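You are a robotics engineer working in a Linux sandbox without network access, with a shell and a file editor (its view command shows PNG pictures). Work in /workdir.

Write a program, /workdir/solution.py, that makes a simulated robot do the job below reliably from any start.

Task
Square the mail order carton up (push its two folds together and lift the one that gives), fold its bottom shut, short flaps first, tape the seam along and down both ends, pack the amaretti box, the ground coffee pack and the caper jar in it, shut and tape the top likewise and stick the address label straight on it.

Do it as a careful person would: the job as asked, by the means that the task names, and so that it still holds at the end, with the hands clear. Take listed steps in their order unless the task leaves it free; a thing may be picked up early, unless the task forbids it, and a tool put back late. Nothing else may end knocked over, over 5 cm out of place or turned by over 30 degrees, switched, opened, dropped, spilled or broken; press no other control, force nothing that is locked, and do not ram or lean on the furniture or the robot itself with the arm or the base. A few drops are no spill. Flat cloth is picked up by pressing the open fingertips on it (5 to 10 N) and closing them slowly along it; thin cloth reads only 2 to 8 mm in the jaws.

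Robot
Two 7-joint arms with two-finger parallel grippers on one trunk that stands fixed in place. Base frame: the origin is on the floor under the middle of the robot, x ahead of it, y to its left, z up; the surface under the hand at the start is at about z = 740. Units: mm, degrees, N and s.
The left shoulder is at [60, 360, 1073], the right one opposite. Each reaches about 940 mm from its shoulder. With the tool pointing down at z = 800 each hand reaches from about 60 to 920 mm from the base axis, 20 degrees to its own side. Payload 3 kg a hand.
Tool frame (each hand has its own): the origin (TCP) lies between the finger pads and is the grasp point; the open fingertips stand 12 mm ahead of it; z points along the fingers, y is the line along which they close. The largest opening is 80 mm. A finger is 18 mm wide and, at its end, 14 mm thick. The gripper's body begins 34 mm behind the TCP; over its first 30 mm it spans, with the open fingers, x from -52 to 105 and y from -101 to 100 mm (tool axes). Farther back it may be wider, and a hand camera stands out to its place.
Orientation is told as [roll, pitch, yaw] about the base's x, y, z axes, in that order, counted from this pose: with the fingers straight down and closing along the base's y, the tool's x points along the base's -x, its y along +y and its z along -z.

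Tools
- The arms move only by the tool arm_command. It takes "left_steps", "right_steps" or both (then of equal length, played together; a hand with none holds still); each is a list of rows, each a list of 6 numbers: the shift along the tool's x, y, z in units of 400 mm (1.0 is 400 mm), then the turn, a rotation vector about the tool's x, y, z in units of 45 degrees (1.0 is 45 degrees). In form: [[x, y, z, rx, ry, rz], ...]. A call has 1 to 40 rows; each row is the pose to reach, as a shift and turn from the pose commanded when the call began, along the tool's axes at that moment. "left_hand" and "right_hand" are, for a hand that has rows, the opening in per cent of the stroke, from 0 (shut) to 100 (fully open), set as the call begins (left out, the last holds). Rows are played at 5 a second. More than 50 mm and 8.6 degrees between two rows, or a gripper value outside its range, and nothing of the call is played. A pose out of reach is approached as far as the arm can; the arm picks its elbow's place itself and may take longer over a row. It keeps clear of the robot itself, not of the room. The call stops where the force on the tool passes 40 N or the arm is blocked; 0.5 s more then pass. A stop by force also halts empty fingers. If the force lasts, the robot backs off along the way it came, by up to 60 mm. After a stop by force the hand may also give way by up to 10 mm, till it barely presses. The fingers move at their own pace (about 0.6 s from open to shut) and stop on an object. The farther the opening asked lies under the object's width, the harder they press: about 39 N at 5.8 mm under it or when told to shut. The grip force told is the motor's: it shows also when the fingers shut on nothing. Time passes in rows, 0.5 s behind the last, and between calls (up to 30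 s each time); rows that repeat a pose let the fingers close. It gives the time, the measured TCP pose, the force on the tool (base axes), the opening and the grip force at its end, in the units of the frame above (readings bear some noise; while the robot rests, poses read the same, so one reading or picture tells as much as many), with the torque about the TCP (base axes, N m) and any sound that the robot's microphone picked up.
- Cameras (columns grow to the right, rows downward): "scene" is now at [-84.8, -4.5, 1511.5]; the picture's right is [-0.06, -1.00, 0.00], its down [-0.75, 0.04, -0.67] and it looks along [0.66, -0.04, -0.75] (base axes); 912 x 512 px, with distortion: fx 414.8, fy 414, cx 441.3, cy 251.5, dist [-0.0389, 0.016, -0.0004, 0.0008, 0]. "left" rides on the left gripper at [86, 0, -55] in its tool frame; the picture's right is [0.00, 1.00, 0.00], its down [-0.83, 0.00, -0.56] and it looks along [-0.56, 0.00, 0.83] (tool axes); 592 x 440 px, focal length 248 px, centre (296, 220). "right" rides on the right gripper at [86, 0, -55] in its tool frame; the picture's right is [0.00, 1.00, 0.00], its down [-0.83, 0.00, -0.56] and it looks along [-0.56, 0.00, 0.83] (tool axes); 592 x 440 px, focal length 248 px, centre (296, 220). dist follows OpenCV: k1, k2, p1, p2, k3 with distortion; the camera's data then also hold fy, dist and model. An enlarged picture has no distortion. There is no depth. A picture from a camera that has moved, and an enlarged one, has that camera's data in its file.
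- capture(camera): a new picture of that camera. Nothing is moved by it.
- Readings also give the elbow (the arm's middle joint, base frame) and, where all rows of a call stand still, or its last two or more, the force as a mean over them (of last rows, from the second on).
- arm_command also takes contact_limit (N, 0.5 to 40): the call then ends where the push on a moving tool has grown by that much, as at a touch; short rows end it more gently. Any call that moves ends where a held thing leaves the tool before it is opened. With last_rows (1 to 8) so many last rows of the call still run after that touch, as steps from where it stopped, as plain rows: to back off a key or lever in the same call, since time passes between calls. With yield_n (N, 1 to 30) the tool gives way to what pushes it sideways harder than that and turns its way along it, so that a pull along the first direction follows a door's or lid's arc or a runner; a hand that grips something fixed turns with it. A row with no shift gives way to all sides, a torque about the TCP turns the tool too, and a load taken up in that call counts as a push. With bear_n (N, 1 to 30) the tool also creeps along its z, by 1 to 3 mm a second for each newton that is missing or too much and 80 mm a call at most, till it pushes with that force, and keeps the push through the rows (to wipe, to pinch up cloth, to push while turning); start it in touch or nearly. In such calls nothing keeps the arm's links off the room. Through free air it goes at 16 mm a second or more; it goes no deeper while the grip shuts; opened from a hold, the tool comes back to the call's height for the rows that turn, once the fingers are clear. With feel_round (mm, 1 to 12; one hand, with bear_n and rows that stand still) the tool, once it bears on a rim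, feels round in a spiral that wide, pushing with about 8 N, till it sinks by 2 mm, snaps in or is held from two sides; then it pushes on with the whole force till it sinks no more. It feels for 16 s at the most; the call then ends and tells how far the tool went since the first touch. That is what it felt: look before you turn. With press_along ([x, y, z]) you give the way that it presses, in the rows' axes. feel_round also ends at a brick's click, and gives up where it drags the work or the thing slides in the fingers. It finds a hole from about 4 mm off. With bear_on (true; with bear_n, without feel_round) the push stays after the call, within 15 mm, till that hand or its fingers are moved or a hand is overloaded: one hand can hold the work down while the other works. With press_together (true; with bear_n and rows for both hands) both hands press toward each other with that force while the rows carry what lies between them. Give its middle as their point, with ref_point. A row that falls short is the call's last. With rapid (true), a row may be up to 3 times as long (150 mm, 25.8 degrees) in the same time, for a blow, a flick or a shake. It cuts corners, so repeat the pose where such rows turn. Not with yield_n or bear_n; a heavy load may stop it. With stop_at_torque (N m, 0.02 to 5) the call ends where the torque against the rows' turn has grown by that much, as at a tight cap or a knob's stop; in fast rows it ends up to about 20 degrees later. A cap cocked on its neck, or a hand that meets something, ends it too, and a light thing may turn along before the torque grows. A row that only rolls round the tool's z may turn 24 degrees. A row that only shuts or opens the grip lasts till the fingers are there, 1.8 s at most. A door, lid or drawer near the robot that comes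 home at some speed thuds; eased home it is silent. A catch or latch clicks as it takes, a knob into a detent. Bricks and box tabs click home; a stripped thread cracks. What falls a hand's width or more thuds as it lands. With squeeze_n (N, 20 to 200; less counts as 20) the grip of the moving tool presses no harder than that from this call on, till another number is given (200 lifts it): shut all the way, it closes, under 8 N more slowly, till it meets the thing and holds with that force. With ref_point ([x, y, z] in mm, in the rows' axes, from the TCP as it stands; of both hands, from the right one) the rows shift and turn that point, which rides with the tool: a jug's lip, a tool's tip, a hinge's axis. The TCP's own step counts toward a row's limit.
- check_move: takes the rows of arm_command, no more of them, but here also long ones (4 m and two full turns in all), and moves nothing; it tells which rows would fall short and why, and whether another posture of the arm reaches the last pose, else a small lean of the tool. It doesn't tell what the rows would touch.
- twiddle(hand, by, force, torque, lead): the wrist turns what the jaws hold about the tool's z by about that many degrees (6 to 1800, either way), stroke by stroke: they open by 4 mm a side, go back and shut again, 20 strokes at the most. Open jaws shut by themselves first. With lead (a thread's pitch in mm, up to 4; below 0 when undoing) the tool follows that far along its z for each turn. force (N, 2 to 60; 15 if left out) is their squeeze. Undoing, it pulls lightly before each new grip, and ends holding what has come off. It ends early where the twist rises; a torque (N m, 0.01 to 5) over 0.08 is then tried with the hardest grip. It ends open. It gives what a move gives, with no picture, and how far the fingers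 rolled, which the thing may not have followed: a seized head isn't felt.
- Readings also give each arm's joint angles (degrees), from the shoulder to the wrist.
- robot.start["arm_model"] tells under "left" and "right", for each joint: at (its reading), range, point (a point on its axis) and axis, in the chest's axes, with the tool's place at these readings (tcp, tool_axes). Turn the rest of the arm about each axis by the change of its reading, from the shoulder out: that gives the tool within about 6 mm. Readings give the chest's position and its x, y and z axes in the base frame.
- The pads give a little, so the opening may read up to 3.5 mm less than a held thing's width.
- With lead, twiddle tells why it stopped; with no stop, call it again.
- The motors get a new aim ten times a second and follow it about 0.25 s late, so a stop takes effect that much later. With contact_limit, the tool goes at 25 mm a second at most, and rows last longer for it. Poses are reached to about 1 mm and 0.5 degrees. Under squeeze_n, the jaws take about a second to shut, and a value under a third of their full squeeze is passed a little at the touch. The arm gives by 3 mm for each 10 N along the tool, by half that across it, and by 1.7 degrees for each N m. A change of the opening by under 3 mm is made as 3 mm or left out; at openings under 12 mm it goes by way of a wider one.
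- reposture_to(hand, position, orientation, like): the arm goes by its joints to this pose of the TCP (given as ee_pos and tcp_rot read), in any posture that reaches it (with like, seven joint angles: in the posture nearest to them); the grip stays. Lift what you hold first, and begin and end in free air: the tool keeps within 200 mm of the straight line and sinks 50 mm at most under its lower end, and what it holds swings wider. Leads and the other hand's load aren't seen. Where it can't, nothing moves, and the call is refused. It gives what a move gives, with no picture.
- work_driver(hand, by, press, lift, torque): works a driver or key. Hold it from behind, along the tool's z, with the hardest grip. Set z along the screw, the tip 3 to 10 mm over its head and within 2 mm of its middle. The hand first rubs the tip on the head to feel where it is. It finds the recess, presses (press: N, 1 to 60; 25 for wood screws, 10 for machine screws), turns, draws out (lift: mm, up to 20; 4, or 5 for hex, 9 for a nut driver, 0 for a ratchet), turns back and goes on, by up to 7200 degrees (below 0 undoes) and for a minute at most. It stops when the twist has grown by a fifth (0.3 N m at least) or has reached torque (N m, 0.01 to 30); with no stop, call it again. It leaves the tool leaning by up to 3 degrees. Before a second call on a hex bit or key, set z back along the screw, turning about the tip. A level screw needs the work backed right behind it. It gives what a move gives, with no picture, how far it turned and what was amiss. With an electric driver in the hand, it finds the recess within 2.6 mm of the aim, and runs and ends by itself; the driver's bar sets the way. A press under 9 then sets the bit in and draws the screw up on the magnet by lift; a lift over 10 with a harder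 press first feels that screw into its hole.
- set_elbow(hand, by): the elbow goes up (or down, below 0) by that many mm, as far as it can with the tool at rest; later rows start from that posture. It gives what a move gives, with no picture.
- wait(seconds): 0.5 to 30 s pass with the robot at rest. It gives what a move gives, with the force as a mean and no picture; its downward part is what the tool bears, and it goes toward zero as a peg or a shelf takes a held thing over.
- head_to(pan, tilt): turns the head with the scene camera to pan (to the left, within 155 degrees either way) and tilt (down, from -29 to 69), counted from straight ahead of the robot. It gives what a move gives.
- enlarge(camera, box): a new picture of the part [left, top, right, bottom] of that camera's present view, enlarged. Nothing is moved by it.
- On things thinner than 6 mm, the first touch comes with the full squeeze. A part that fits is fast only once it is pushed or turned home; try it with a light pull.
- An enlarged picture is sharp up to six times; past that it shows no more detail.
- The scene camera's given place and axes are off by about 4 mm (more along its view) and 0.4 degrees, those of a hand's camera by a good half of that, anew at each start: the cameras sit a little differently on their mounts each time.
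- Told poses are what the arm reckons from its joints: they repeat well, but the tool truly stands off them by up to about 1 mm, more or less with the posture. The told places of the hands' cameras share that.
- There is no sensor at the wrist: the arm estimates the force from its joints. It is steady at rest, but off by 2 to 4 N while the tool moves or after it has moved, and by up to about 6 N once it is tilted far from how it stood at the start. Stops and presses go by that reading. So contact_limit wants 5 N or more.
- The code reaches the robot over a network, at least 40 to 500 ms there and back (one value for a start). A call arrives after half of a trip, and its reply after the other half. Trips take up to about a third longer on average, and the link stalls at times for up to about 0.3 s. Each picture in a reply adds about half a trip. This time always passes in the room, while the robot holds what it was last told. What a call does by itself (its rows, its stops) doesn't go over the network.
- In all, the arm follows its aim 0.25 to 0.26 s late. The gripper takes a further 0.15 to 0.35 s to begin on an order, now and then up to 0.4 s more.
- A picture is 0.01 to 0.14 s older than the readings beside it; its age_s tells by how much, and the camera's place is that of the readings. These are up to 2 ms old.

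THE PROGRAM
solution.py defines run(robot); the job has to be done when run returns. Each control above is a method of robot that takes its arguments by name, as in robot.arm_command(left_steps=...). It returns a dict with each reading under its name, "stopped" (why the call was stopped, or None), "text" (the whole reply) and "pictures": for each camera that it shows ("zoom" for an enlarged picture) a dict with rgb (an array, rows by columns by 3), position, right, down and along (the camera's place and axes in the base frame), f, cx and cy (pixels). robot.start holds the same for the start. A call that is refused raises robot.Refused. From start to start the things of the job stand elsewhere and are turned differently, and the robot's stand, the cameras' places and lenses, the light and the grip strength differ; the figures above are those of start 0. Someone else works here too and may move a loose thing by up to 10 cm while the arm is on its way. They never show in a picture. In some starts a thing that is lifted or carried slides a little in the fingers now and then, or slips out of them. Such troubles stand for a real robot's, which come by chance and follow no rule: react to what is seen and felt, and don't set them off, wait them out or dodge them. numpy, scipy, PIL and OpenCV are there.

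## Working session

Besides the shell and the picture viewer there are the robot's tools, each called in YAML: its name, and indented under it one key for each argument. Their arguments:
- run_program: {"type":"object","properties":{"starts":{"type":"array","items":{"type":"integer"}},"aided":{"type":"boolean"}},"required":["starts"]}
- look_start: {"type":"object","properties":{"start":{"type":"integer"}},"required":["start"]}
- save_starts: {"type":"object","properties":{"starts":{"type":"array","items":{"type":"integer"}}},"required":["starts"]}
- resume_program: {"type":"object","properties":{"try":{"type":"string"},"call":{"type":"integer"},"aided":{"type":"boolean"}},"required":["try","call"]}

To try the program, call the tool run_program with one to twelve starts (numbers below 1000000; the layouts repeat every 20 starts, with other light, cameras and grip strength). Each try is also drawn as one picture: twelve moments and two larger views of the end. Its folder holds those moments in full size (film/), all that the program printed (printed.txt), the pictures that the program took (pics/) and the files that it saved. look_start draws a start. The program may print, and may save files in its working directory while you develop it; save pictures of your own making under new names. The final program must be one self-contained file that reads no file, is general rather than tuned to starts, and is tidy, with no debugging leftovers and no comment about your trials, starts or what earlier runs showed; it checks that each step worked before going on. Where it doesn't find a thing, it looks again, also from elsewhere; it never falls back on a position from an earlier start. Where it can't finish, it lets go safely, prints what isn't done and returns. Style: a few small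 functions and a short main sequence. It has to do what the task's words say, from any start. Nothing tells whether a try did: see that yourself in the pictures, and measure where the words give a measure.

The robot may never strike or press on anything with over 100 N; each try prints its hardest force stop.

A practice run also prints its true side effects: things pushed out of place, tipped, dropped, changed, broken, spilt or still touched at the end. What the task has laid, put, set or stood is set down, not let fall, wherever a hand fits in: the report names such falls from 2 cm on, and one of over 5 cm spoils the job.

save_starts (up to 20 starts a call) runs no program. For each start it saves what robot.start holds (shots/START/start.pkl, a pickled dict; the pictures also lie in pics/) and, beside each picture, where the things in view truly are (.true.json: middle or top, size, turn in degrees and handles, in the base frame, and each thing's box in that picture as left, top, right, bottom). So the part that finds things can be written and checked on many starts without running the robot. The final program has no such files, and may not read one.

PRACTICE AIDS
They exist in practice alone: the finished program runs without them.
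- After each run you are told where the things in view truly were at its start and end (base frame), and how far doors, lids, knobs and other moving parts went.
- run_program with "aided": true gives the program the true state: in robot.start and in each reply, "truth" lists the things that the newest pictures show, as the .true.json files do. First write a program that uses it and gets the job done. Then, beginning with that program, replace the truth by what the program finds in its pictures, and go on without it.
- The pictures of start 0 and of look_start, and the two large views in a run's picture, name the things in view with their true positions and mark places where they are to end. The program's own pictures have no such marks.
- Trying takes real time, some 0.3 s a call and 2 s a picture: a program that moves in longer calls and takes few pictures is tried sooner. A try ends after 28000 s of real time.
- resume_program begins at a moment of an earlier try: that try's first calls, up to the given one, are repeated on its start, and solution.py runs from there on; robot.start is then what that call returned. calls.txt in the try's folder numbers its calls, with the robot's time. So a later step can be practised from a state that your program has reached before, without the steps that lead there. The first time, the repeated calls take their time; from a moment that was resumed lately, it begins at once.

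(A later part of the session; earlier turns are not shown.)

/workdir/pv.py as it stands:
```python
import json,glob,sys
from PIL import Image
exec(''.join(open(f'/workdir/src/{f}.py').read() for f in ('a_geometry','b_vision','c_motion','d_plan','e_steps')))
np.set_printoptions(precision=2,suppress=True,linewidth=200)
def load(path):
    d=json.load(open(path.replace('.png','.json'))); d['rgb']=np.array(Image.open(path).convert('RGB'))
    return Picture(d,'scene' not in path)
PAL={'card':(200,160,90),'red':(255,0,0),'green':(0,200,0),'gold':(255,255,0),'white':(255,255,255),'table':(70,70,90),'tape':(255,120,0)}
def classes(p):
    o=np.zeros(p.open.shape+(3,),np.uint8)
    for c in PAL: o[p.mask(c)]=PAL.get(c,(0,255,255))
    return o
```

```bash
cd /workdir && cat src/e_steps.py | tail -n +421; cat src/f_main.py; cat dev.py; cat mk.sh; ls; cat extra.py
```

```text
        self.robot, self.box, self.top = robot, box, rim + 2
        self.felt = np.zeros(3)  # the carton's offset from where it was seen, in its own axes

    def pose(self, along, up, tilt, across=0):
        return self.box.pose(*self.felt + (along, across, self.top + up), yaw=-90, roll=90, pitch=-tilt)

    def grasp(self, place):
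        return propped(offset(self.pose(*place), tool=ROLLER))

    def reaches(self, *places):
        """Tells if the arm gets there, with the handle's end clear of the arm's own column."""
        ends = [offset(self.pose(*place), tool=HANDLE_END)[0][:2] for place in places]
        return distance(ends, SHOULDER[RIGHT]).min() > 78 and self.robot.reaches(RIGHT, *map(self.grasp, places))

    def roll(self, *places, step=4):
        self.robot.move(RIGHT, *map(self.grasp, places), step=step)

    def push(self, place, outward):
        """Goes there and tells the carton's push, from the wrist's force and torque together."""
        self.roll(place)
        way = self.box.axes @ outward
        lever = np.cross(self.pose(*place)[0] - self.robot.aim[RIGHT][0], way) / 1000
        force, torque = self.robot.read(RIGHT, "ft_force"), self.robot.read(RIGHT, "ft_torque")
        return (force @ way + 50 * torque @ lever) / (1 + 50 * lever @ lever)

    def press(self, outward, clear, *places):
        """Creeps up to a face from so far off. Then it goes deeper from place to place, till the tape is well pressed on."""
        self.felt += clear * outward
        pushes = []
        while len(pushes) < 4 or pushes[-1] < np.mean(pushes[:3]) + 2:
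            require(len(pushes) < 20, "the roller does not meet the carton")
            self.felt -= 1.5 * outward
            pushes.append(self.push(places[0], outward))
        for place in places:
            self.felt -= np.clip(0.7 * (np.mean(pushes[:3]) + 5.5 - pushes[-1]), 0, 1.5) * outward
            pushes.append(self.push(place, outward))


def run_tape(robot, box, rim):
    """Rolls tape up the far end, along the seam and down the near end, and cuts it."""
    roller = Roller(robot, box, rim)
    roller.roll((40, 80, 30, -250), (110, 45, 10, -60), (140, 25, 0), step=30)
    roller.roll((140, -48, 0), step=12)
    roller.press(X, 17, *[(116, up, 0) for up in (-48, -48, -48, -40, -31, -22, -13)])
    roller.roll((116, 0, 0), (117, 7, 3), (114, 14, 6), (103, 20, 10))
    roller.press(Z, 12, *[(along, 10, 10) for along in (103, 103, 103, 103, 97, 91, 85)])
    roller.roll((70, 9, 10), step=5)
    robot.shift(LEFT, 30 * Z, step=5)
    robot.shift(LEFT, box.axes @ (0, 170, 60), step=25, grip=80)
    roller.roll((-80, 9, 12), step=5)
    robot.move(LEFT, from_side(box, LEFT, 30, 82, rim + 53, 40))
    robot.move(LEFT, from_side(box, LEFT, 30, 52, rim + 18, 40), step=10)
    robot.move(LEFT, from_side(box, LEFT, 30, 52, rim + 1, 40), step=2)
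    roller.roll((-116, 10, 11), (-124, 14, 11), (-136, 11, 11), (-136, -4, 15), (-136, -10, 50))
    # The flatter the gun lies, the harder it can press without prising the fingers apart.
    tilt = next((tilt for tilt in (74, 68, 62, 56) if roller.reaches((-149, -9, tilt), (-125, -49, tilt))), 50)
    roller.press(-X, 19, *[(-122, up, tilt) for up in (-9, -9, -9, -17, -25, -33, -41, -49)])
    roller.roll((-122, -50, 42), (-124, -50, 36), (-128, -50, 27))
    robot.shift(RIGHT, box.axes @ (-20, 0, 0), step=4)
    robot.shift(RIGHT, (-10, -70, 20), step=10)
    robot.shift(LEFT, (0, 20, 30), step=8)
    robot.shift(RIGHT, (0, -150, 60))
    robot.rest(LEFT)


def is_taped(robot, bench):
    """Looks at the strip from above and from beyond each end, where it has to stand out from the wall."""
    sight_carton(robot, bench, short=90, long=90)
    box, rim = bench.carton, bench.rim
    seam, ends = box.world(block(range(-100, 101, 5), (-8, 8), [rim + 4])), []
    covered = robot.picture(RIGHT).shows("tape", seam)
    for end, yaw in ((-1, 0), (1, 180)):
        robot.move(RIGHT, box.pose(end * 110, 0, rim + 150, yaw))
        picture = robot.picture(RIGHT)
        covered |= picture.shows("tape", seam)
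        strip, wall = (picture.tones_at(box.world(block([end * 115], (-out, out), rim - np.arange(12, 32, 2)))) for out in (8, 45))
        ends.append(distance(strip[:, :2], wall[:, :2]) > 0.055)
    return min(part.mean() for part in (covered, *ends)) > 0.8


def tape_seam(robot, bench):
    sight_carton(robot, bench, short=90, long=40)
    robot.rest(RIGHT)
    hold_long_flaps(robot, bench)
    with using_gun(robot, bench):
        run_tape(robot, bench.carton, bench.rim)
    require(is_taped(robot, bench), "the tape does not cover the seam and both ends")


# ---------------------------------------------------------------- turning over and packing

def quarter_turn(robot, start, end, tip, grasp, axes):
    """Squeezes the carton between the hands at grasp (along and up from its middle) and tips it away from the robot."""
    places = between(start, end, 91)

    def squeeze(hand, angle, clear, lift):
        tipped = places[angle].axes @ turn(Y, angle)
        middle = places[angle].world((middle_height(tip + angle) + lift) * Z)
        return middle + tipped @ (grasp[0], SIDE[hand] * (91.8 + clear), grasp[1]), tipped @ axes[hand]

    robot.both(squeeze, (0, 40, 30), grip=40)
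    robot.both(squeeze, (0, 10, 0), step=20)
    robot.both(squeeze, (0, -4, 0), (0, -4, 12), step=3)
    robot.both(squeeze, *[(angle, -4, 12) for angle in range(5, 91, 5)], step=20)
    require((robot.read(LEFT, "ft_force") - robot.read(RIGHT, "ft_force"))[1] > 5, "the carton slipped from between the hands")
    robot.both(squeeze, (90, -4, 1), (90, 10, 1), step=3)
    robot.both(squeeze, (90, 40, 30), step=25)


def sight_tipped_carton(robot, bench):
    """Tells how far the carton has been tipped from bottom up: 0, 90 or 180."""
    return sight_shape(robot, bench, tipped_shape, ([90], [180 * bench.upright]), 470)[0]


def turn_over(robot, bench):
    """Tips the carton onto its far end and on onto its bottom; it ends on its spot."""
    tip = sight_tipped_carton(robot, bench)
    box, spot, origin = bench.carton, bench.spot, Place(0, 0)
    if tip < 180:
        robot.both(lambda hand: from_side(box, hand, -68, 170, 290, 40), ())
        if tip < 90:
            near = box.moved(-68)  # the squeeze turns the carton about this point, to where the wrists can follow
            box = Place(near.x, near.y, min(near.yaw, askew(spot).yaw - 2)).moved(68)
            quarter_turn(robot, box, spot, 0, (-68, 75), {hand: from_side(origin, hand, 0, 0, 0, 82)[1] for hand in SIDE})
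            box = bench.carton = spot
        bench.upright = True
        axes = {hand: turn(Y, -90) @ from_side(origin, hand, 0, 0, 0, 78)[1] @ turn(Z, 180) for hand in SIDE}
        quarter_turn(robot, box, spot, 90, (-15.5, 68), axes)
        robot.both(lambda hand: (spot.world((30, SIDE[hand] * 170, 230)), robot.aim[hand][1]), ())
        robot.both(lambda hand: spot.pose(0, SIDE[hand] * 230, 300), ())
        robot.rest(LEFT)
    require(sight_tipped_carton(robot, bench) == 180, "the carton is not upright")


PACKING = {  # for each of the goods: the hand's (along, across, yaw) as it passes the flaps' tips and at the end; its height then
    "amaretti box": ((-38, 15, -180), (-57, 15, -180), 77),
    "ground coffee pack": ((38, 15, 0), (60, 15, 0), 77),
    "caper jar": ((3, -20, -45), (3, -41, -90), 69),
}


def is_packed(robot, bench, name):
    """Looks into the carton for one of the goods that was last held over it."""
    box, (colour, size, _) = bench.carton, GOODS[name]
    along, across, _ = box.local(bench.goods[name].world(0 * Z))
    if abs(along) > LENGTH or abs(across) > WIDTH:
        return False
    robot.move(LEFT, box.pose(along, across, CARRY, PACKING[name][1][2]))
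    floor = box.world(block(range(-100, 101, 4), range(-64, 65, 4), [size[2] + 7]))
    return robot.picture(LEFT).shows(colour, floor).sum() * 4 ** 2 > 0.2 * size[0] * size[1]


def lower_into_carton(robot, bench, name):
    entry, end, low = PACKING[name]

    def at(where, up):
        return bench.carton.pose(*where[:2], up, where[2])

    with carrying(robot, bench, name, LEFT, CARRY):
        robot.move(LEFT, offset(at(entry, CARRY), 150 * bench.carton.axes[:, 1]), at(entry, CARRY), at(entry, 185))
        robot.move(LEFT, at(entry, 135), at(end, 118), at(end, low), step=5, contact_limit=15)
        require(robot.aim[LEFT][0][2] < TABLE + low + 14, f"the {name} does not go into the carton")
    robot.grip(robot.read(LEFT, "opening") + 9, LEFT, bear_n=12)
    bench.goods[name] = bench.carton.moved(*end[:2])
    robot.shift(LEFT, 60 * Z, step=12)


def pack_good(robot, bench, name):
    if is_packed(robot, bench, name):
        return
    sight_good(robot, bench, name, choose_hand(bench.goods[name]))
    if min(choose_grasp(bench, name, LEFT)[1], spare_reach(LEFT, bench.goods[name])) < -5:
        park_good(robot, bench, name, [(bench.carton, (-130, 130), (-160, 160))])
    robot.rest(LEFT)
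    sight_carton(robot, bench, long=-52)
    robot.rest(RIGHT)
    lower_into_carton(robot, bench, name)
    require(is_packed(robot, bench, name), f"the {name} is not in the carton")


def pack_goods(robot, bench):
    robot.rest(RIGHT)
    for name in list(bench.goods):
        attempt(pack_good, robot, bench, name)
        del bench.goods[name]
    robot.rest(LEFT)


# ---------------------------------------------------------------- the label

def clear_the_feeder(robot, bench):
    """Pushes the carton to the right as far as the hand needs to get at the label."""
    sight_carton(robot, bench, short=90, long=90)
    box = bench.carton
    for shift in range(0, 200, 10):
        there = box.moved(0, -shift)
        points = there.world(patch((-114, 114), (-78, 78)))
        room = min(gap(points, bench.label, (-235, -57), (-50, 50)), gap(points, bench.label, (-150, -57), (-115, 0)))
        if room > 10 or gap(bench.gun_points(), there, (-114, 114), (-78, 78)) < 30:
            break
    if shift:
        robot.rest(RIGHT)
        robot.move(LEFT, from_side(box, LEFT, 0, 110, 200, 25), grip=80)
        robot.move(LEFT, from_side(box, LEFT, 0, 100, 90, 25), step=20)
        robot.move(LEFT, from_side(box, LEFT, 0, 87 - shift, 90, 25), from_side(box, LEFT, 0, 105 - shift, 95, 25), step=8)
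        robot.rest(LEFT)
        bench.carton = there
        sight_carton(robot, bench, short=90, long=90)


def peel_label(robot, bench):
    def finder(picture):
        return find_label(picture, within(bench.label, 200))
    bench.label = search(finder, "label", robot, RIGHT, bench.label.moved(-40), 270)

    def pinch(along, up):
        return bench.label.pose(along, 0, up, yaw=90, pitch=-40)

    robot.move(RIGHT, bench.carton.pose(-60, -60, 320, yaw=90), pinch(-125, 260), pinch(-115, 150), grip=30)
    robot.move(RIGHT, pinch(-83, 99), step=15)
    robot.move(RIGHT, pinch(-53, 80), step=4)
    robot.move(RIGHT, pinch(-48, 86), step=3, grip=16)
    robot.move(RIGHT, pinch(-41, 100), step=3)
    robot.grip(0, RIGHT, squeeze_n=20)
    robot.move(RIGHT, pinch(-60, 107), pinch(-82, 130), pinch(-85, 160), step=5)
    robot.move(RIGHT, pinch(-85, 250), step=15)


def lay_label(robot, box):
    """Lays the label lengthwise on the left half of the top, from its far end, which the left hand pins down."""
    def held(along, up):
        return box.pose(along, 36, WALL + up, yaw=90, pitch=-30)

    def pin(out, up):
        return from_side(box.moved(46, 58, -10), LEFT, 0, out, WALL + up, 45)

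    robot.move(RIGHT, held(10, 142), step=25)
    robot.move(RIGHT, held(10, 105), held(2, 94), held(-12, 79), held(-26, 60), held(-35, 44), held(-40, 32), step=4)
    robot.move(LEFT, pin(190, 150), pin(85, 80), grip=0)
    robot.move(LEFT, pin(23, 30), pin(0, 18), step=20)
    robot.move(LEFT, pin(0, 5.4), step=3)
    robot.grip(16, RIGHT)
    robot.move(RIGHT, held(-56, 32), step=3)
    with suppress(OutOfReach):
        robot.move(RIGHT, held(-85, 57), step=8)
        robot.move(RIGHT, box.pose(-85, -20, 270, yaw=90), step=25)
    robot.rest(RIGHT)
    robot.shift(LEFT, 25 * Z, step=8)
    robot.rest(LEFT)


def press_label(robot, label):
    robot.move(RIGHT, label.pose(0, 0, WALL + 90), grip=0)
    for along in (40, 0, -40):
        robot.move(RIGHT, label.pose(along, 0, WALL + 30), step=20)
        robot.move(RIGHT, label.pose(along, 0, WALL + TIP - 1), label.pose(along, 0, WALL + 30), step=3)


def label_on_carton(robot, box):
    robot.move(RIGHT, box.pose(0, 36, 330))
    return find_label(robot.picture(RIGHT), within(box, 90), WALL + 4)


def stick_label(robot, bench):
    if label_on_carton(robot, bench.carton) is None:
        clear_the_feeder(robot, bench)
        peel_label(robot, bench)
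        lay_label(robot, bench.carton)
    label = label_on_carton(robot, bench.carton)
    require(label is not None and abs(wrap(label.yaw - bench.carton.yaw, 180)) < 8, "the label is not straight on the carton")
    press_label(robot, label)
    robot.rest(RIGHT)


# ---------------------------------------------------------------- the job

STEPS = (make_room, open_carton, stand_carton_up, square_carton, turn_carton_to_spot, fold_short_bottom_flaps,
         fold_long_bottom_flaps, tape_seam, turn_over, splay_top, pack_goods, fold_top, tape_seam, stick_label)


def attempt(step, robot, *arguments):
    """Does a step; after a trouble, the hands let go and it begins again with a new look."""
    for _ in range(3):
        try:
            return step(robot, *arguments)
        except Trouble as trouble:
            print(f"{step.__name__}: {trouble}")
            robot.let_go()
    raise GivenUp


def run(controls):
    robot, to_do = Robot(controls), list(STEPS)
    try:
        bench = attempt(survey, robot)
        while to_do:
            attempt(to_do[0], robot, bench)
            to_do.pop(0)
    except GivenUp:
        print("Not done:", ", ".join(step.__name__.replace("_", " ") for step in to_do))


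# ================================================================ development overlay
import json as _json, pickle as _pickle, time as _time, traceback as _tb
np.set_printoptions(precision=1, suppress=True, linewidth=200)
_log = open('log.txt', 'w')
def _p(*a): print(*a, file=_log, flush=True)
class _Spy:
    def __init__(s, c):
        s.c = c; s.start = c.start; s.n = 0; s.T = {}; s.pics = {}; s.Refused = c.Refused; s.note(c.start); s.n = CALL0; s.last = c.start
    def note(s, r):
        s.n += 1
        if r.get('pictures'):
            s.now = {t['name'].replace('mail order carton ', ''): t for t in r.get('truth') or []}
            s.T.update(s.now); s.pics[s.n] = s.now
        return r
    def __getattr__(s, name):
        def call(**kw):
            r = s.note(getattr(s.c, name)(**kw))
            if name in ('arm_command', 'wait', 'reposture_to'):
                s.last = r
                hs = [h for h in SIDE if h + '_steps' in kw or h == kw.get('hand')] or list(SIDE)
                fr = [f for f in _tb.extract_stack()[:-1] if f.name not in ('call', 'play', 'move', 'shift', 'both', 'grip', 'force', 'roll', 'carry_good', '__enter__', '__exit__', 'push', '_play', 'press')][-1]
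                _p('[%d] %s:%d t=%.0f' % (s.n, fr.name + '-REPOSTURE' * (name == 'reposture_to'), fr.lineno, r['clock']), ' | '.join('%s p%s r%s F%s T%s o%.1f g%d e%d' % (h[0], np.array(r[h + '_ee_pos']), np.array(r[h + '_tcp_rot']).round().astype(int), np.array(r[h + '_ft_force']), (100 * np.array(r[h + '_ft_torque'])).round().astype(int), r[h + '_opening'], r[h + '_finger_force'], r[h + '_elbow'][2]) for h in hs), np.round(r[hs[0] + '_joint angles']).astype(int) if fr.name == 'rest' else '', r['text'].split('clock:')[0].strip()[:200])
            elif name in ('capture', 'enlarge'):
                _p('[%d] picture %s' % (s.n, kw['camera']), s.carton(s.now), s.gun(s.now))
                d = dict(list(r['pictures'].values())[-1] if name == 'enlarge' else r['pictures'][kw['camera']]); f = 'p%03d_%s' % (s.n, kw['camera'])
                cv2.imwrite(f + '.png', d.pop('rgb')[:, :, 2::-1]); _json.dump(d, open(f + '.json', 'w'), default=lambda v: np.asarray(v).tolist())
            return r
        return call
    def gun(s, T):
        t = T.get('red tape gun')
        return 'gun%s y%d t%d h%s' % (t['centre'], t['yaw'], t['tilt'], t['handles'][0]) if t and t['centre'][2] > 775 else ''
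    def carton(s, T):
        o = ['%s=%d' % (''.join(w[0] for w in n.split()), t['now']) for n, t in sorted(T.items()) if 'now' in t]
        if 'left wall' in T and 'right wall' in T:
            a, b = (np.array(T[k]['centre']) for k in ('left wall', 'right wall')); d = a - b
            o.append('C%s yaw %.1f' % ((a + b) / 2, wrap(np.degrees(np.arctan2(d[1], d[0])), 180, 45)))
        elif 'inside' in T: o.append('I%s %s' % (T['inside']['top'], T['inside']['yaw']))
        return ' '.join(o)
_fit = Picture.fit
_search = search
def search(finder, what, robot, hand, near, up):
    found = _search(finder, what, robot, hand, near, up)
    t = robot.controls.now.get({'label': 'address label', 'tape gun': 'red tape gun', 'flat carton': 'mail order carton'}.get(what, what))
    p = found[0] if isinstance(found, tuple) else found
    e = ''
    if t:
        q = Place(*t['centre'][:2], t['yaw']).moved(75 * (what == 'flat carton')); e = 'err %.1f %.1f %.1f' % (p.x - q.x, p.y - q.y, wrap(p.yaw - q.yaw, 90))
    _p('   saw %s (%.1f %.1f %.1f)' % (what, p.x, p.y, p.yaw), found[1] if isinstance(found, tuple) else '', e, 'match %.2f' % Picture.last_match)
    return found
def _fit2(s, *a, **k):
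    r = _fit(s, *a, **k); Picture.last_match = r[2]; Picture.last = r[0]; return r
Picture.fit = _fit2
def run(controls):
    spy = _Spy(controls); robot = Robot(spy); t0 = _time.time(); names = [s.__name__ for s in STEPS]; name = 'survey'
    try:
        if FROM:
            d = _pickle.load(open('/workdir/runs/%s/after_%s.pkl' % (FROM[0], FROM[1]), 'rb'))
            P = lambda v: Place(*v) if isinstance(v, tuple) else {k: P(x) for k, x in v.items()} if isinstance(v, dict) else v
            robot.camera_error = d.pop('camera_error', robot.camera_error)
            bench = Bench(**{k: P(v) for k, v in d.items()})
        else: bench = attempt(survey, robot); _p('camera error', robot.camera_error[RIGHT], 'front', bench.front, 'spot', choose_spot(bench))
        for step in STEPS[names.index(FROM[1]) + 1 if FROM else 0:]:
            name = step.__name__; _p('==', name)
            DO(step, robot, bench)
            U = lambda v: (v.x, v.y, v.yaw) if isinstance(v, Place) else {k: U(x) for k, x in v.items()} if isinstance(v, dict) else v
            _pickle.dump({'camera_error': robot.camera_error, **{k: U(v) for k, v in vars(bench).items()}}, open('after_%s.pkl' % name, 'wb'))
            _p('-- done', name, 'at call', spy.n)
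            if name == UNTIL: break
        print('reached', name, 'call', spy.n)
    except Exception as e:
        _p(_tb.format_exc()); print('FAILED in', name, 'call', spy.n, repr(e)[:200])
        try: robot.picture('scene')
        except Exception: pass
    _json.dump(spy.pics, open('truth.json', 'w'))
    print('clock', spy.last['clock'], 'real %.0f s' % (_time.time() - t0))
def DO(step, robot, bench): attempt(step, robot, bench) if RETRY else step(robot, bench)
RETRY = True
_let_go = Robot.let_go
def _lg(s):
    _p('!! TROUBLE', _tb.format_exc().strip().split('\n')[-1][:200]); s.picture('scene'); _let_go(s)
Robot.let_go = _lg
_share = Picture.shows
def _sh(s, c, p):
    v = _share(s, c, p); _p('   shows %s %.2f (%d)' % (c, v.mean(), v.sum())); return v
Picture.shows = _sh
_hold = hold_long_flaps
def hold_long_flaps(robot, bench):
    try: _hold(robot, bench)
    finally: _p('   held at (%.1f %.1f %.1f) match %.2f' % (Picture.last.x, Picture.last.y, Picture.last.yaw, Picture.last_match))
_push = Roller.push
def _pu(s, place, outward):
    v = _push(s, place, outward); _p('   push %.1f at' % v, place, s.felt); return v
Roller.push = _pu
def tape_bottom(robot, bench): tape_seam(robot, bench)
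def tape_top(robot, bench): tape_seam(robot, bench)
STEPS = STEPS[:7] + (tape_bottom,) + STEPS[8:12] + (tape_top,) + STEPS[13:]
#!/bin/bash
# mk.sh [until] [from_run after_step]: builds solution.py with the dev overlay
cd /workdir; cat src/[a-f]_*.py > main.py; cat main.py dev.py > solution.py
echo "UNTIL='${1:-}'" >> solution.py
if [ -n "$2" ]; then C=$(grep -- "-- done $3 at" runs/$2/log.txt | awk '{print $NF}'); echo "FROM=('$2','$3'); CALL0=$C" >> solution.py; echo "resume $2 call $C"; else echo "FROM=None; CALL0=0" >> solution.py; fi
[ -f extra.py ] && cat extra.py >> solution.py
python3 -m py_compile solution.py
__pycache__
chk.py
chk2.py
chk3.py
cls.py
cstat.py
dev.py
drift.py
ed.py
geo.py
kin.py
last.sh
lay.py
lays.py
lg.sh
lib0.py
main.py
mk.sh
mont.py
pic.py
pics
pv.py
runs
scan_extra.py
shots
solution.py
src
src_054
src_055
src_057
src_062
src_065
src_070
src_072
src_073
start0
t1.py
t2.py
t3.py
t4.py
t5.py
t6.py
t7.py
t8.py
t9.py
tab.py
tclear.py
tdraw.py
tflat.py
tl.sh
tlab.py
tnear.py
tover.py
tplan.py
tr.sh
tshow.py
tslip.py
tspot.py
tv1.py
tv2.py
tv3.py
tv4.py
tv5.py
tv6.py
tv7.py
tv8.py
tv9.py
vcat: extra.py: No such file or directory
```

```bash
cd /workdir && cp -r src src_074 && cat tnear.py && python3 tnear.py 'runs/074*' 2>&1 | head -80
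```

```text
from pv import *
import re
rows=[]
for f in sorted(glob.glob(sys.argv[1]+'/log.txt')):
    log=open(f).read()
    for part in log.split('\n== ')[1:]:
        st=part.split('\n')[0]
        if not st.startswith('tape'): continue
        m=re.search(r'saw carton \((\S+) (\S+) (\S+)\)',part); t=re.findall(r'push (\S+) at \(-122, -49, (\d+)\)',part)
        if not m or not t: continue
        box=Place(*map(float,m.groups())); r=Roller(None,box,187 if 'bottom' in st else 112); tilt=int(t[0][1])
        es=[offset(r.pose(*pl),tool=HANDLE_END)[0] for pl in ((-141,-9,tilt),(-120,-49,tilt))]
        g=re.findall(r'o2\d\.\d g(\d+)',part)
        rows.append((min(distance(e,(60,-360,1073)) for e in es).round(),distance(es[0][:2],(60,-360)).round(),es[0].round(),f[5:-8],st,tilt,t[0][0],g[:1],'blocked' in part))
for r in sorted(rows,key=lambda r:r[0])[:16]: print(*r)
93.0 92.0 [ 152. -357. 1088.] 074_start37 tape_bottom 62 6.1 ['24'] False
114.0 108.0 [ 167. -347. 1034.] 074_start30 tape_bottom 74 4.4 ['35'] False
128.0 122.0 [ 180. -340. 1034.] 074_start45 tape_bottom 74 4.4 ['21'] False
130.0 124.0 [ 183. -347. 1034.] 074_start26 tape_bottom 74 7.5 ['23'] False
131.0 125.0 [ 185. -351. 1034.] 074_start29 tape_bottom 74 4.9 ['20'] False
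141.0 141.0 [ 187. -300. 1060.] 074_start37 tape_top 50 5.7 ['23'] False
144.0 138.0 [ 195. -332. 1034.] 074_start27 tape_bottom 74 8.4 ['35'] False
145.0 140.0 [ 194. -318. 1034.] 074_start58 tape_bottom 74 3.5 ['24'] False
175.0 132.0 [ 171. -287.  959.] 074_start29 tape_top 74 4.8 ['21'] False
175.0 132.0 [ 162. -275.  959.] 074_start45 tape_top 74 4.0 ['22'] False
187.0 186.0 [ 213. -254. 1060.] 074_start30 tape_top 50 4.2 ['35'] False
199.0 198.0 [ 223. -246. 1060.] 074_start26 tape_top 50 4.1 ['24'] False
199.0 195.0 [ 216. -242. 1034.] 074_start51 tape_bottom 74 6.4 ['43'] False
213.0 209.0 [ 217. -222. 1034.] 074_start42 tape_bottom 74 3.2 ['42'] False
218.0 218.0 [ 237. -232. 1060.] 074_start27 tape_top 50 7.4 ['34'] False
221.0 221.0 [ 230. -219. 1060.] 074_start58 tape_top 50 3.7 ['24'] False
```

```bash
cd /workdir && cat kin.py; cat tspot.py; cat scan_extra.py | head -60; cat lg.sh
```

```text
import pickle,numpy as np
from scipy.spatial.transform import Rotation as Rot
AM=pickle.load(open('/workdir/shots/0/start.pkl','rb'))['arm_model']
CH=np.array([0,0,1072.8])
def rod(a,t):
    K=np.array([[0,-a[2],a[1]],[a[2],0,-a[0]],[-a[1],a[0],0]]); return np.eye(3)+np.sin(t)*K+(1-np.cos(t))*K@K
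class Arm:
    def __init__(s,h):
        m=AM[h]; s.at=np.array(m['at']); s.rg=np.array(m['range']); s.pt=np.array(m['point'])+CH
        s.ax=np.array(m['axis']); s.ax/=np.linalg.norm(s.ax,axis=1)[:,None]; s.tcp=np.array(m['tcp'])+CH; s.R=np.array(m['tool_axes']).T
    def fk(s,q):
        R=np.eye(3); t=np.zeros(3); P=[];A=[]
        for i in range(7):
            p=R@s.pt[i]+t; a=R@s.ax[i]; P.append(p); A.append(a)
            M=rod(a,np.radians(q[i]-s.at[i])); R=M@R; t=M@(t-p)+p
        return R@s.tcp+t,R@s.R,np.array(P),np.array(A)
    def ik(s,p,R,q,it=60,null=0.1):
        q=np.array(q,float); mid=s.rg.mean(1); hw=(s.rg[:,1]-s.rg[:,0])/2
        for k in range(it):
            p1,R1,P,A=s.fk(q); e=np.r_[(p-p1)/300,Rot.from_matrix(R@R1.T).as_rotvec()]
            J=np.r_[np.cross(A,p1-P).T/300,A.T]; Ji=J.T@np.linalg.inv(J@J.T+1e-3*np.eye(6))
            u=(q-mid)/hw; g=-null*u**5*(k<it-8)
            d=Ji@e+(np.eye(7)-Ji@J)@g; d*=min(1,.3/(np.abs(d).max()+1e-9))
            q=np.clip(q+np.degrees(d),s.rg[:,0]+1,s.rg[:,1]-1)
        p1,R1,P,A=s.fk(q)
        return q,np.linalg.norm(p-p1)+3*np.degrees(Rot.from_matrix(R@R1.T).magnitude()),P
    def margin(s,q): return np.minimum(q-s.rg[:,0],s.rg[:,1]-q).min()
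    def track(s,poses,q=None,show=True):
        from lib0 import lerp,angle
        q=s.at if q is None else q; a=s.fk(q)[:2]; worst=(0,999)
        for b in poses:
            b=(np.array(b[0],float),b[1]); n=int(max(1,np.linalg.norm(b[0]-a[0])/40,angle(a[1],b[1])/8)); m=999;E=0
            for k in range(1,n+1):
                q,e,P=s.ik(*lerp(a,b,k/n),q,14); m=min(m,s.margin(q)); E=max(E,e)
            if show: print('  p',b[0].round(),'q',q.round(),'err %.0f margin %.0f'%(E,m),'elbow',P[3].round(),'wrist',P[4].round())
            a=b
        return q
ARM={h:Arm(h) for h in ('left','right')}
exec(open('tplan.py').read().split("if __name__")[0])
import pickle
for s in range(20):
    b=bench_of(s); st=pickle.load(open('shots/%d/start.pkl'%s,'rb'))
    import glob; fs=sorted(glob.glob('runs/0[6-9]*_start%d/after_make_room.pkl'%s))
    if fs: d=pickle.load(open(fs[-1],'rb')); b.leaflet=d['leaflet']; b.gun=Place(*d['gun']); b.label=Place(*d['label'])
    spot=choose_spot(b); feeder,gun=b.feeder_points(),b.gun_points()
    print(s,'*'*bool(fs),spot.x,spot.y,round(spot.yaw),np.round([distance(spot.world((-390,-195,0))[:2],SHOULDER[RIGHT]),min(spare_reach(LEFT, spot, 53, 15), spare_reach(LEFT, spot, 0, -43)),spare_reach(LEFT,spot,189)+55,spare_reach(RIGHT,spot,189)+35,spot.x-b.front-90,gap(b.leaflet, spot, (-165, 165), (-120, 120)),gap(feeder, spot, (-115, 115), (-215, 215)), gap(feeder, spot, (0, 190), (-40, 40)),gap(gun, spot, (-100, 100), (-190, 190))]).astype(int))
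def run(controls):
    import re
    robot = Robot(controls); robot.rest(LEFT, RIGHT)
    def chk(paths):
        kw = {}
        for h, poses in paths.items():
            p0, a0 = robot.aim[h]
            kw[h + '_steps'] = [np.r_[(p - p0) @ a0 / 400, rotvec(a0.T @ a) / 45].tolist() for p, a in poses]
        try: return controls.check_move(**kw)['text'].split('clock:')[0]
        except Exception as e: return 'REFUSED ' + str(e)
    def stages(box):
        S = {}
        for name, m in (('shortN', -1), ('shortM', 1)):
            S[name] = {h: [from_side(box, h, m * SIDE[h] * (e + 54), o, z, 18) for e, z, o in [(130, 313, 120), (130, 288, 3), (130, 225, 3), (70, 214, 3), (92, 146, 3), (90, 293, 3), (130, 213, 3), (130, 150, 3), (62, 96, 3)]] for h in SIDE}
        for rim in (187, 112):
            def gun(along, up, tilt, across=0):
                return propped(offset(box.pose(along, across, rim + 2 + up, yaw=-90, roll=90, pitch=-tilt), tool=(181, 34, 0)))
            hold, hold2 = box.pose(-70, 0, rim + 11), from_side(box, LEFT, 30, 52, rim + 1, 40)
            up = box.pose(-70, 170, rim + 100)
            S['tape%d' % rim] = {RIGHT: [gun(*p) for p in [(100,90,30,-250),(150,10,10,-150),(145,-48,0),(116,-48,0),(110,10,10),(70,10,10),(70,10,10),(-80,10,12),(-136,-4,15),(-136,-10,45),(-141,-10,72),(-120,-49,72),(-122,-50,42),(-128,-50,27),(-150,-30,27,-70)]],
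                                 LEFT: [box.pose(-70, 0, rim + 130)] + [hold] * 5 + [up, up] + [hold2] * 7}
            S['long%d' % rim] = {h: [from_side(box, h, 0, 190, rim + 110, 40)] + [on_long_flap(box, h, rim, f) for f in (-70 * (rim < 150), 45, 92)] for h in SIDE}
        o = Place(0, 0)
        def Q(h, g, hs, axes, a):
            t = box.axes @ turn(Y, a)
            return box.world((0, 0, hs[0] * cos(a) + hs[1] * sin(a) + 12)) + t @ (g[0], SIDE[h] * 92, g[1]), t @ axes
        S['turn'] = {h: [from_side(box, h, -68, 170, 290, 40)] + [Q(h, (-68, 75), (94.7, 114), from_side(o, h, 0, 0, 0, 82)[1], a) for a in (0, 45, 90)]
                     + [Q(h, (-15.5, 68), (114, 94.7), turn(Y, -90) @ from_side(o, h, 0, 0, 0, 78)[1] @ turn(Z, 180), a) for a in (0, 45, 90)] for h in SIDE}
        S['pack'] = {LEFT: [box.pose(52, 15, 230), box.pose(60, 15, 77), box.pose(3, -41, 230, -90), box.pose(3, -41, 69, -90), box.pose(-40, 15, 230, -179), box.pose(-57, 15, 77, -179), box.pose(0, 76, 263, -179)]}
        S['label'] = {RIGHT: [box.pose(-60, -60, 320, yaw=90), Place(725, 44, -10).pose(-55, 0, 77, yaw=90, pitch=-55)] + [box.pose(a, -36, 114 + u, yaw=90, pitch=-30) for a, u in ((10, 140), (-40, 30), (-56, 30))] + [box.pose(110, 0, 337, 170)]}
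        return S
    out = {}
    for x, yaws, ys in ((490, (20, 26, 32), (-140, -170, -200, -230)), (520, (20, 26, 32), (-110, -140, -170, -200)), (550, (20, 26, 32), (-110, -140, -170, -200)), (580, (14, 20, 26), (-110, -140, -170)), (610, (10, 16, 22), (-80, -110, -140))):
        for yaw in yaws:
            for y in ys:
                for n, paths in stages(Place(x, y, yaw)).items(): out['%s %d %d %d' % (n, x, yaw, y)] = chk(paths)
    _json.dump(out, open('chk.json', 'w'))
#!/bin/bash
# lg.sh run [from_step] [to_step]: compact log
sed -n "/^== ${2:-}/,/^-- done ${3:-zzz}/p" /workdir/runs/$1*/log.txt | grep -v " rest:\| search:" | sed 's/  */ /g; s/\[ /[/g; s/ \]/]/g; s/\. / /g; s/\.\]/]/g; s/ t=[0-9]*//; s/the commanded pose.*//' | cut -c1-230
```

```bash
cd /workdir && for s in 16 18 19 0 1; do echo "== $s"; ./lg.sh 072_start$s/ turn_over turn_over 2>/dev/null | head -14 | cut -c1-200; done 2>&1 | head -90; ls runs | tail -30
```

```text
== 16
== 18
== 19
== 0
== 1
070_start7
071_start0
072_start0
072_start1
072_start11
072_start15
072_start16
072_start18
072_start19
072_start7
073_start20
073_start21
073_start22
073_start23
073_start31
073_start36
073_start38
073_start39
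074_start24
074_start26
074_start27
074_start28
074_start29
074_start30
074_start35
074_start37
074_start42
074_start45
074_start51
074_start58
```

```bash
cd /workdir && for s in 16 18 19 0 1; do echo "== $s"; sed -n '/^== turn_over/,/TROUBLE/p' runs/072_start$s/log.txt | grep -v " rest:\| search:" | sed 's/  */ /g; s/\[ /[/g; s/ \]/]/g; s/\. / /g; s/\.\]/]/g; s/ t=[0-9]*//' | (head -2; tail -4) | cut -c1-330; done 2>&1 | head -90
```

```text
== 16
== turn_over
[207] picture right bbf=90 btf=0 bw=92 fbf=90 ftf=1 lbf=89 ltf=-1 lw=87 rbf=89 rw=87 C[552 -166 871] yaw 26.6 
== 18
== turn_over
[241] picture right bbf=89 btf=0 bw=92 fbf=89 ftf=1 lbf=90 ltf=-1 lw=87 rbf=89 rw=87 C[574.5 -146.5 871] yaw 25.1 
== 19
== turn_over
[218] picture right bbf=90 btf=0 bw=92 fbf=90 ftf=1 lbf=89 lw=87 rbf=92 rw=87 C[537.5 -176.5 871] yaw 26.9 
== 0
== turn_over
[227] picture right bbf=90 btf=0 bw=92 fbf=90 ftf=1 lbf=92 ltf=-1 lw=87 rbf=92 rw=87 C[551 -165.5 871] yaw 26.8 
== 1
== turn_over
[348] picture right bbf=89 bw=92 fbf=89 ftf=1 lbf=89 lw=87 rbf=91 rtf=0 rw=87 C[491 -214.5 871] yaw 25.2 
```

```bash
cd /workdir && ./lg.sh 074_start26 tape_top tape_top | sed -n '1,200p' | grep -n "push\|run_tape\|TROUBLE" | sed -n '28,62p' | cut -c1-200; python3 tspot.py
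```

```text
75: push 0.5 at (91, 10, 10) [-3 0 4.5]
77: push 0.5 at (85, 10, 10) [-3 0 4.5]
78:[381] run_tape:1177 r p[624.4 -151.8 1053] r[31 70 -48] F[-1.3 2.3 3.3] T[6 -16 16] o22.0 g24 e1346 
79:[382] run_tape:1178 l p[489.8 -184 892.8] r[0 0 13] F[-0.2 -0.9 -1.4] T[18 -11 1] o32.3 g0 e1260 
80:[383] run_tape:1179 l p[450.9 -18.4 952.8] r[0 0 13] F[-1 -0.3 -0.1] T[14 -15 -8] o79.8 g0 e1371 
81:[384] run_tape:1180 r p[473.2 -188.1 1053] r[36 68 -43] F[1.2 2 4.5] T[7 -23 25] o22.0 g23 e1395 
82:[385] run_tape:1181 l p[567.1 -73.4 914.5] r[0 -40 -77] F[1.7 1.1 0.7] T[-10 5 3] o79.8 g0 e1257 
83:[386] run_tape:1182 l p[573.8 -103 879.1] r[0 -40 -77] F[0.7 1.3 0.7] T[-4 -6 -13] o79.8 g0 e1232 
84:[387] run_tape:1183 l p[574.1 -102.8 869.8] r[0 -40 -77] F[-1.8 3.4 17.2] T[-8 18 -11] o79.8 g0 e1226 
85:[388] run_tape:1184 r p[345.9 -218 1008.3] r[68 50 -14] F[-2.1 0 -8] T[12 18 3] o22.0 g24 e1397 
86:[389] run_tape:1184 r p[308.1 -226.8 990.6] r[75 38 -10] F[-2.1 1.6 -7] T[2 13 -2] o22.0 g23 e1391 
88: push 0.9 at (-122, -9, 50) [-20.5 0 4.5]
90: push 1.5 at (-122, -9, 50) [-19 0 4.5]
92: push 1.4 at (-122, -9, 50) [-17.5 0 4.5]
94: push 1.4 at (-122, -9, 50) [-16 0 4.5]
96: push 0.7 at (-122, -9, 50) [-14.5 0 4.5]
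98: push 0.8 at (-122, -9, 50) [-13 0 4.5]
100: push 1.3 at (-122, -9, 50) [-11.5 0 4.5]
102: push 1.5 at (-122, -9, 50) [-10 0 4.5]
104: push 1.4 at (-122, -9, 50) [-8.5 0 4.5]
106: push 2.2 at (-122, -9, 50) [-7 0 4.5]
108: push 3.7 at (-122, -9, 50) [-5.5 0 4.5]
110: push 4.4 at (-122, -9, 50) [-4 0 4.5]
112: push 4.2 at (-122, -9, 50) [-2.5 0 4.5]
114: push 3.8 at (-122, -9, 50) [-1 0 4.5]
116: push 4.6 at (-122, -17, 50) [0.5 0 4.5]
118: push 4.3 at (-122, -25, 50) [2 0 4.5]
120: push 4.1 at (-122, -33, 50) [3.5 0 4.5]
122: push 4.9 at (-122, -41, 50) [5 0 4.5]
124: push 4.1 at (-122, -49, 50) [6.3 0 4.5]
125:[413] run_tape:1188 r p[385.3 -207.4 986.6] r[58 59 -22] F[-11.9 -0.5 1.7] T[-7 75 18] o23.9 g24 e1391 
126:[414] run_tape:1189 r p[368 -211.5 984.9] r[59 58 -22] F[-2 2.1 -8] T[20 8 14] o22.8 g23 e1390 
127:[415] run_tape:1190 r p[358.3 -281.2 1004.5] r[58 58 -23] F[-2.3 1.4 -6.3] T[0 7 1] o22.4 g24 e1391 
128:[416] run_tape:1191 l p[574.4 -83.5 892.2] r[0 -40 -77] F[0.3 -0.5 0.1] T[-3 0 -6] o79.8 g0 e1241 
129:[417] run_tape:1192 r p[358.6 -431.7 1065.3] r[58 58 -23] F[-3.8 2.7 -5.8] T[-21 5 -10] o22.0 g24 e1397 
0 * 550.0 -170.0 15 [192  15   3  96  90 126  43  64 150]
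1 * 485.0 -235.0 15 [192   3  13 178  80 121   3 125 227]
2 * 620.0 -110.0 13 [227   9 -27  10  10 132  52 128 209]
3 * 550.0 -170.0 15 [192  15   3  96  95 124  18 115 246]
4 * 530.0 -190.0 15 [187  13   7 122  70  99  13  52 122]
5 * 550.0 -170.0 15 [192  15   3  96  90  60  93 213  64]
6 * 550.0 -170.0 15 [192  15   3  96  60  48  69  64 246]
7 * 565.0 -165.0 15 [202   9  -6  80  10 116  78  11 206]
8 * 610.0 -120.0 15 [229   9 -20  23  10 240  86  95 262]
9 * 550.0 -170.0 15 [192  15   3  96  95 112  31 175 151]
10 * 530.0 -185.0 15 [184  16  10 120 130  13  62 166 127]
11 * 615.0 -115.0 14 [228   9 -24  16  10 152 107  32 375]
12 * 550.0 -170.0 15 [192  15   3  96  35 160  95  58 169]
13 * 550.0 -170.0 15 [192  15   3  96  35 154  81 114 196]
14 * 520.0 -200.0 15 [186  11   9 134  50  74  14 140 174]
15 * 575.0 -150.0 15 [205  13  -6  66  10 111  74  13 328]
16 * 550.0 -170.0 15 [192  15   3  96 135  76  25 142 218]
17 * 515.0 -220.0 15 [197  -2   0 145   0 155  -1 109  98]
18 * 565.0 -160.0 15 [200  12  -3  79  10 112  77  15 248]
19 * 550.0 -170.0 15 [192  15   3  96  50  79  39  19 209]
```

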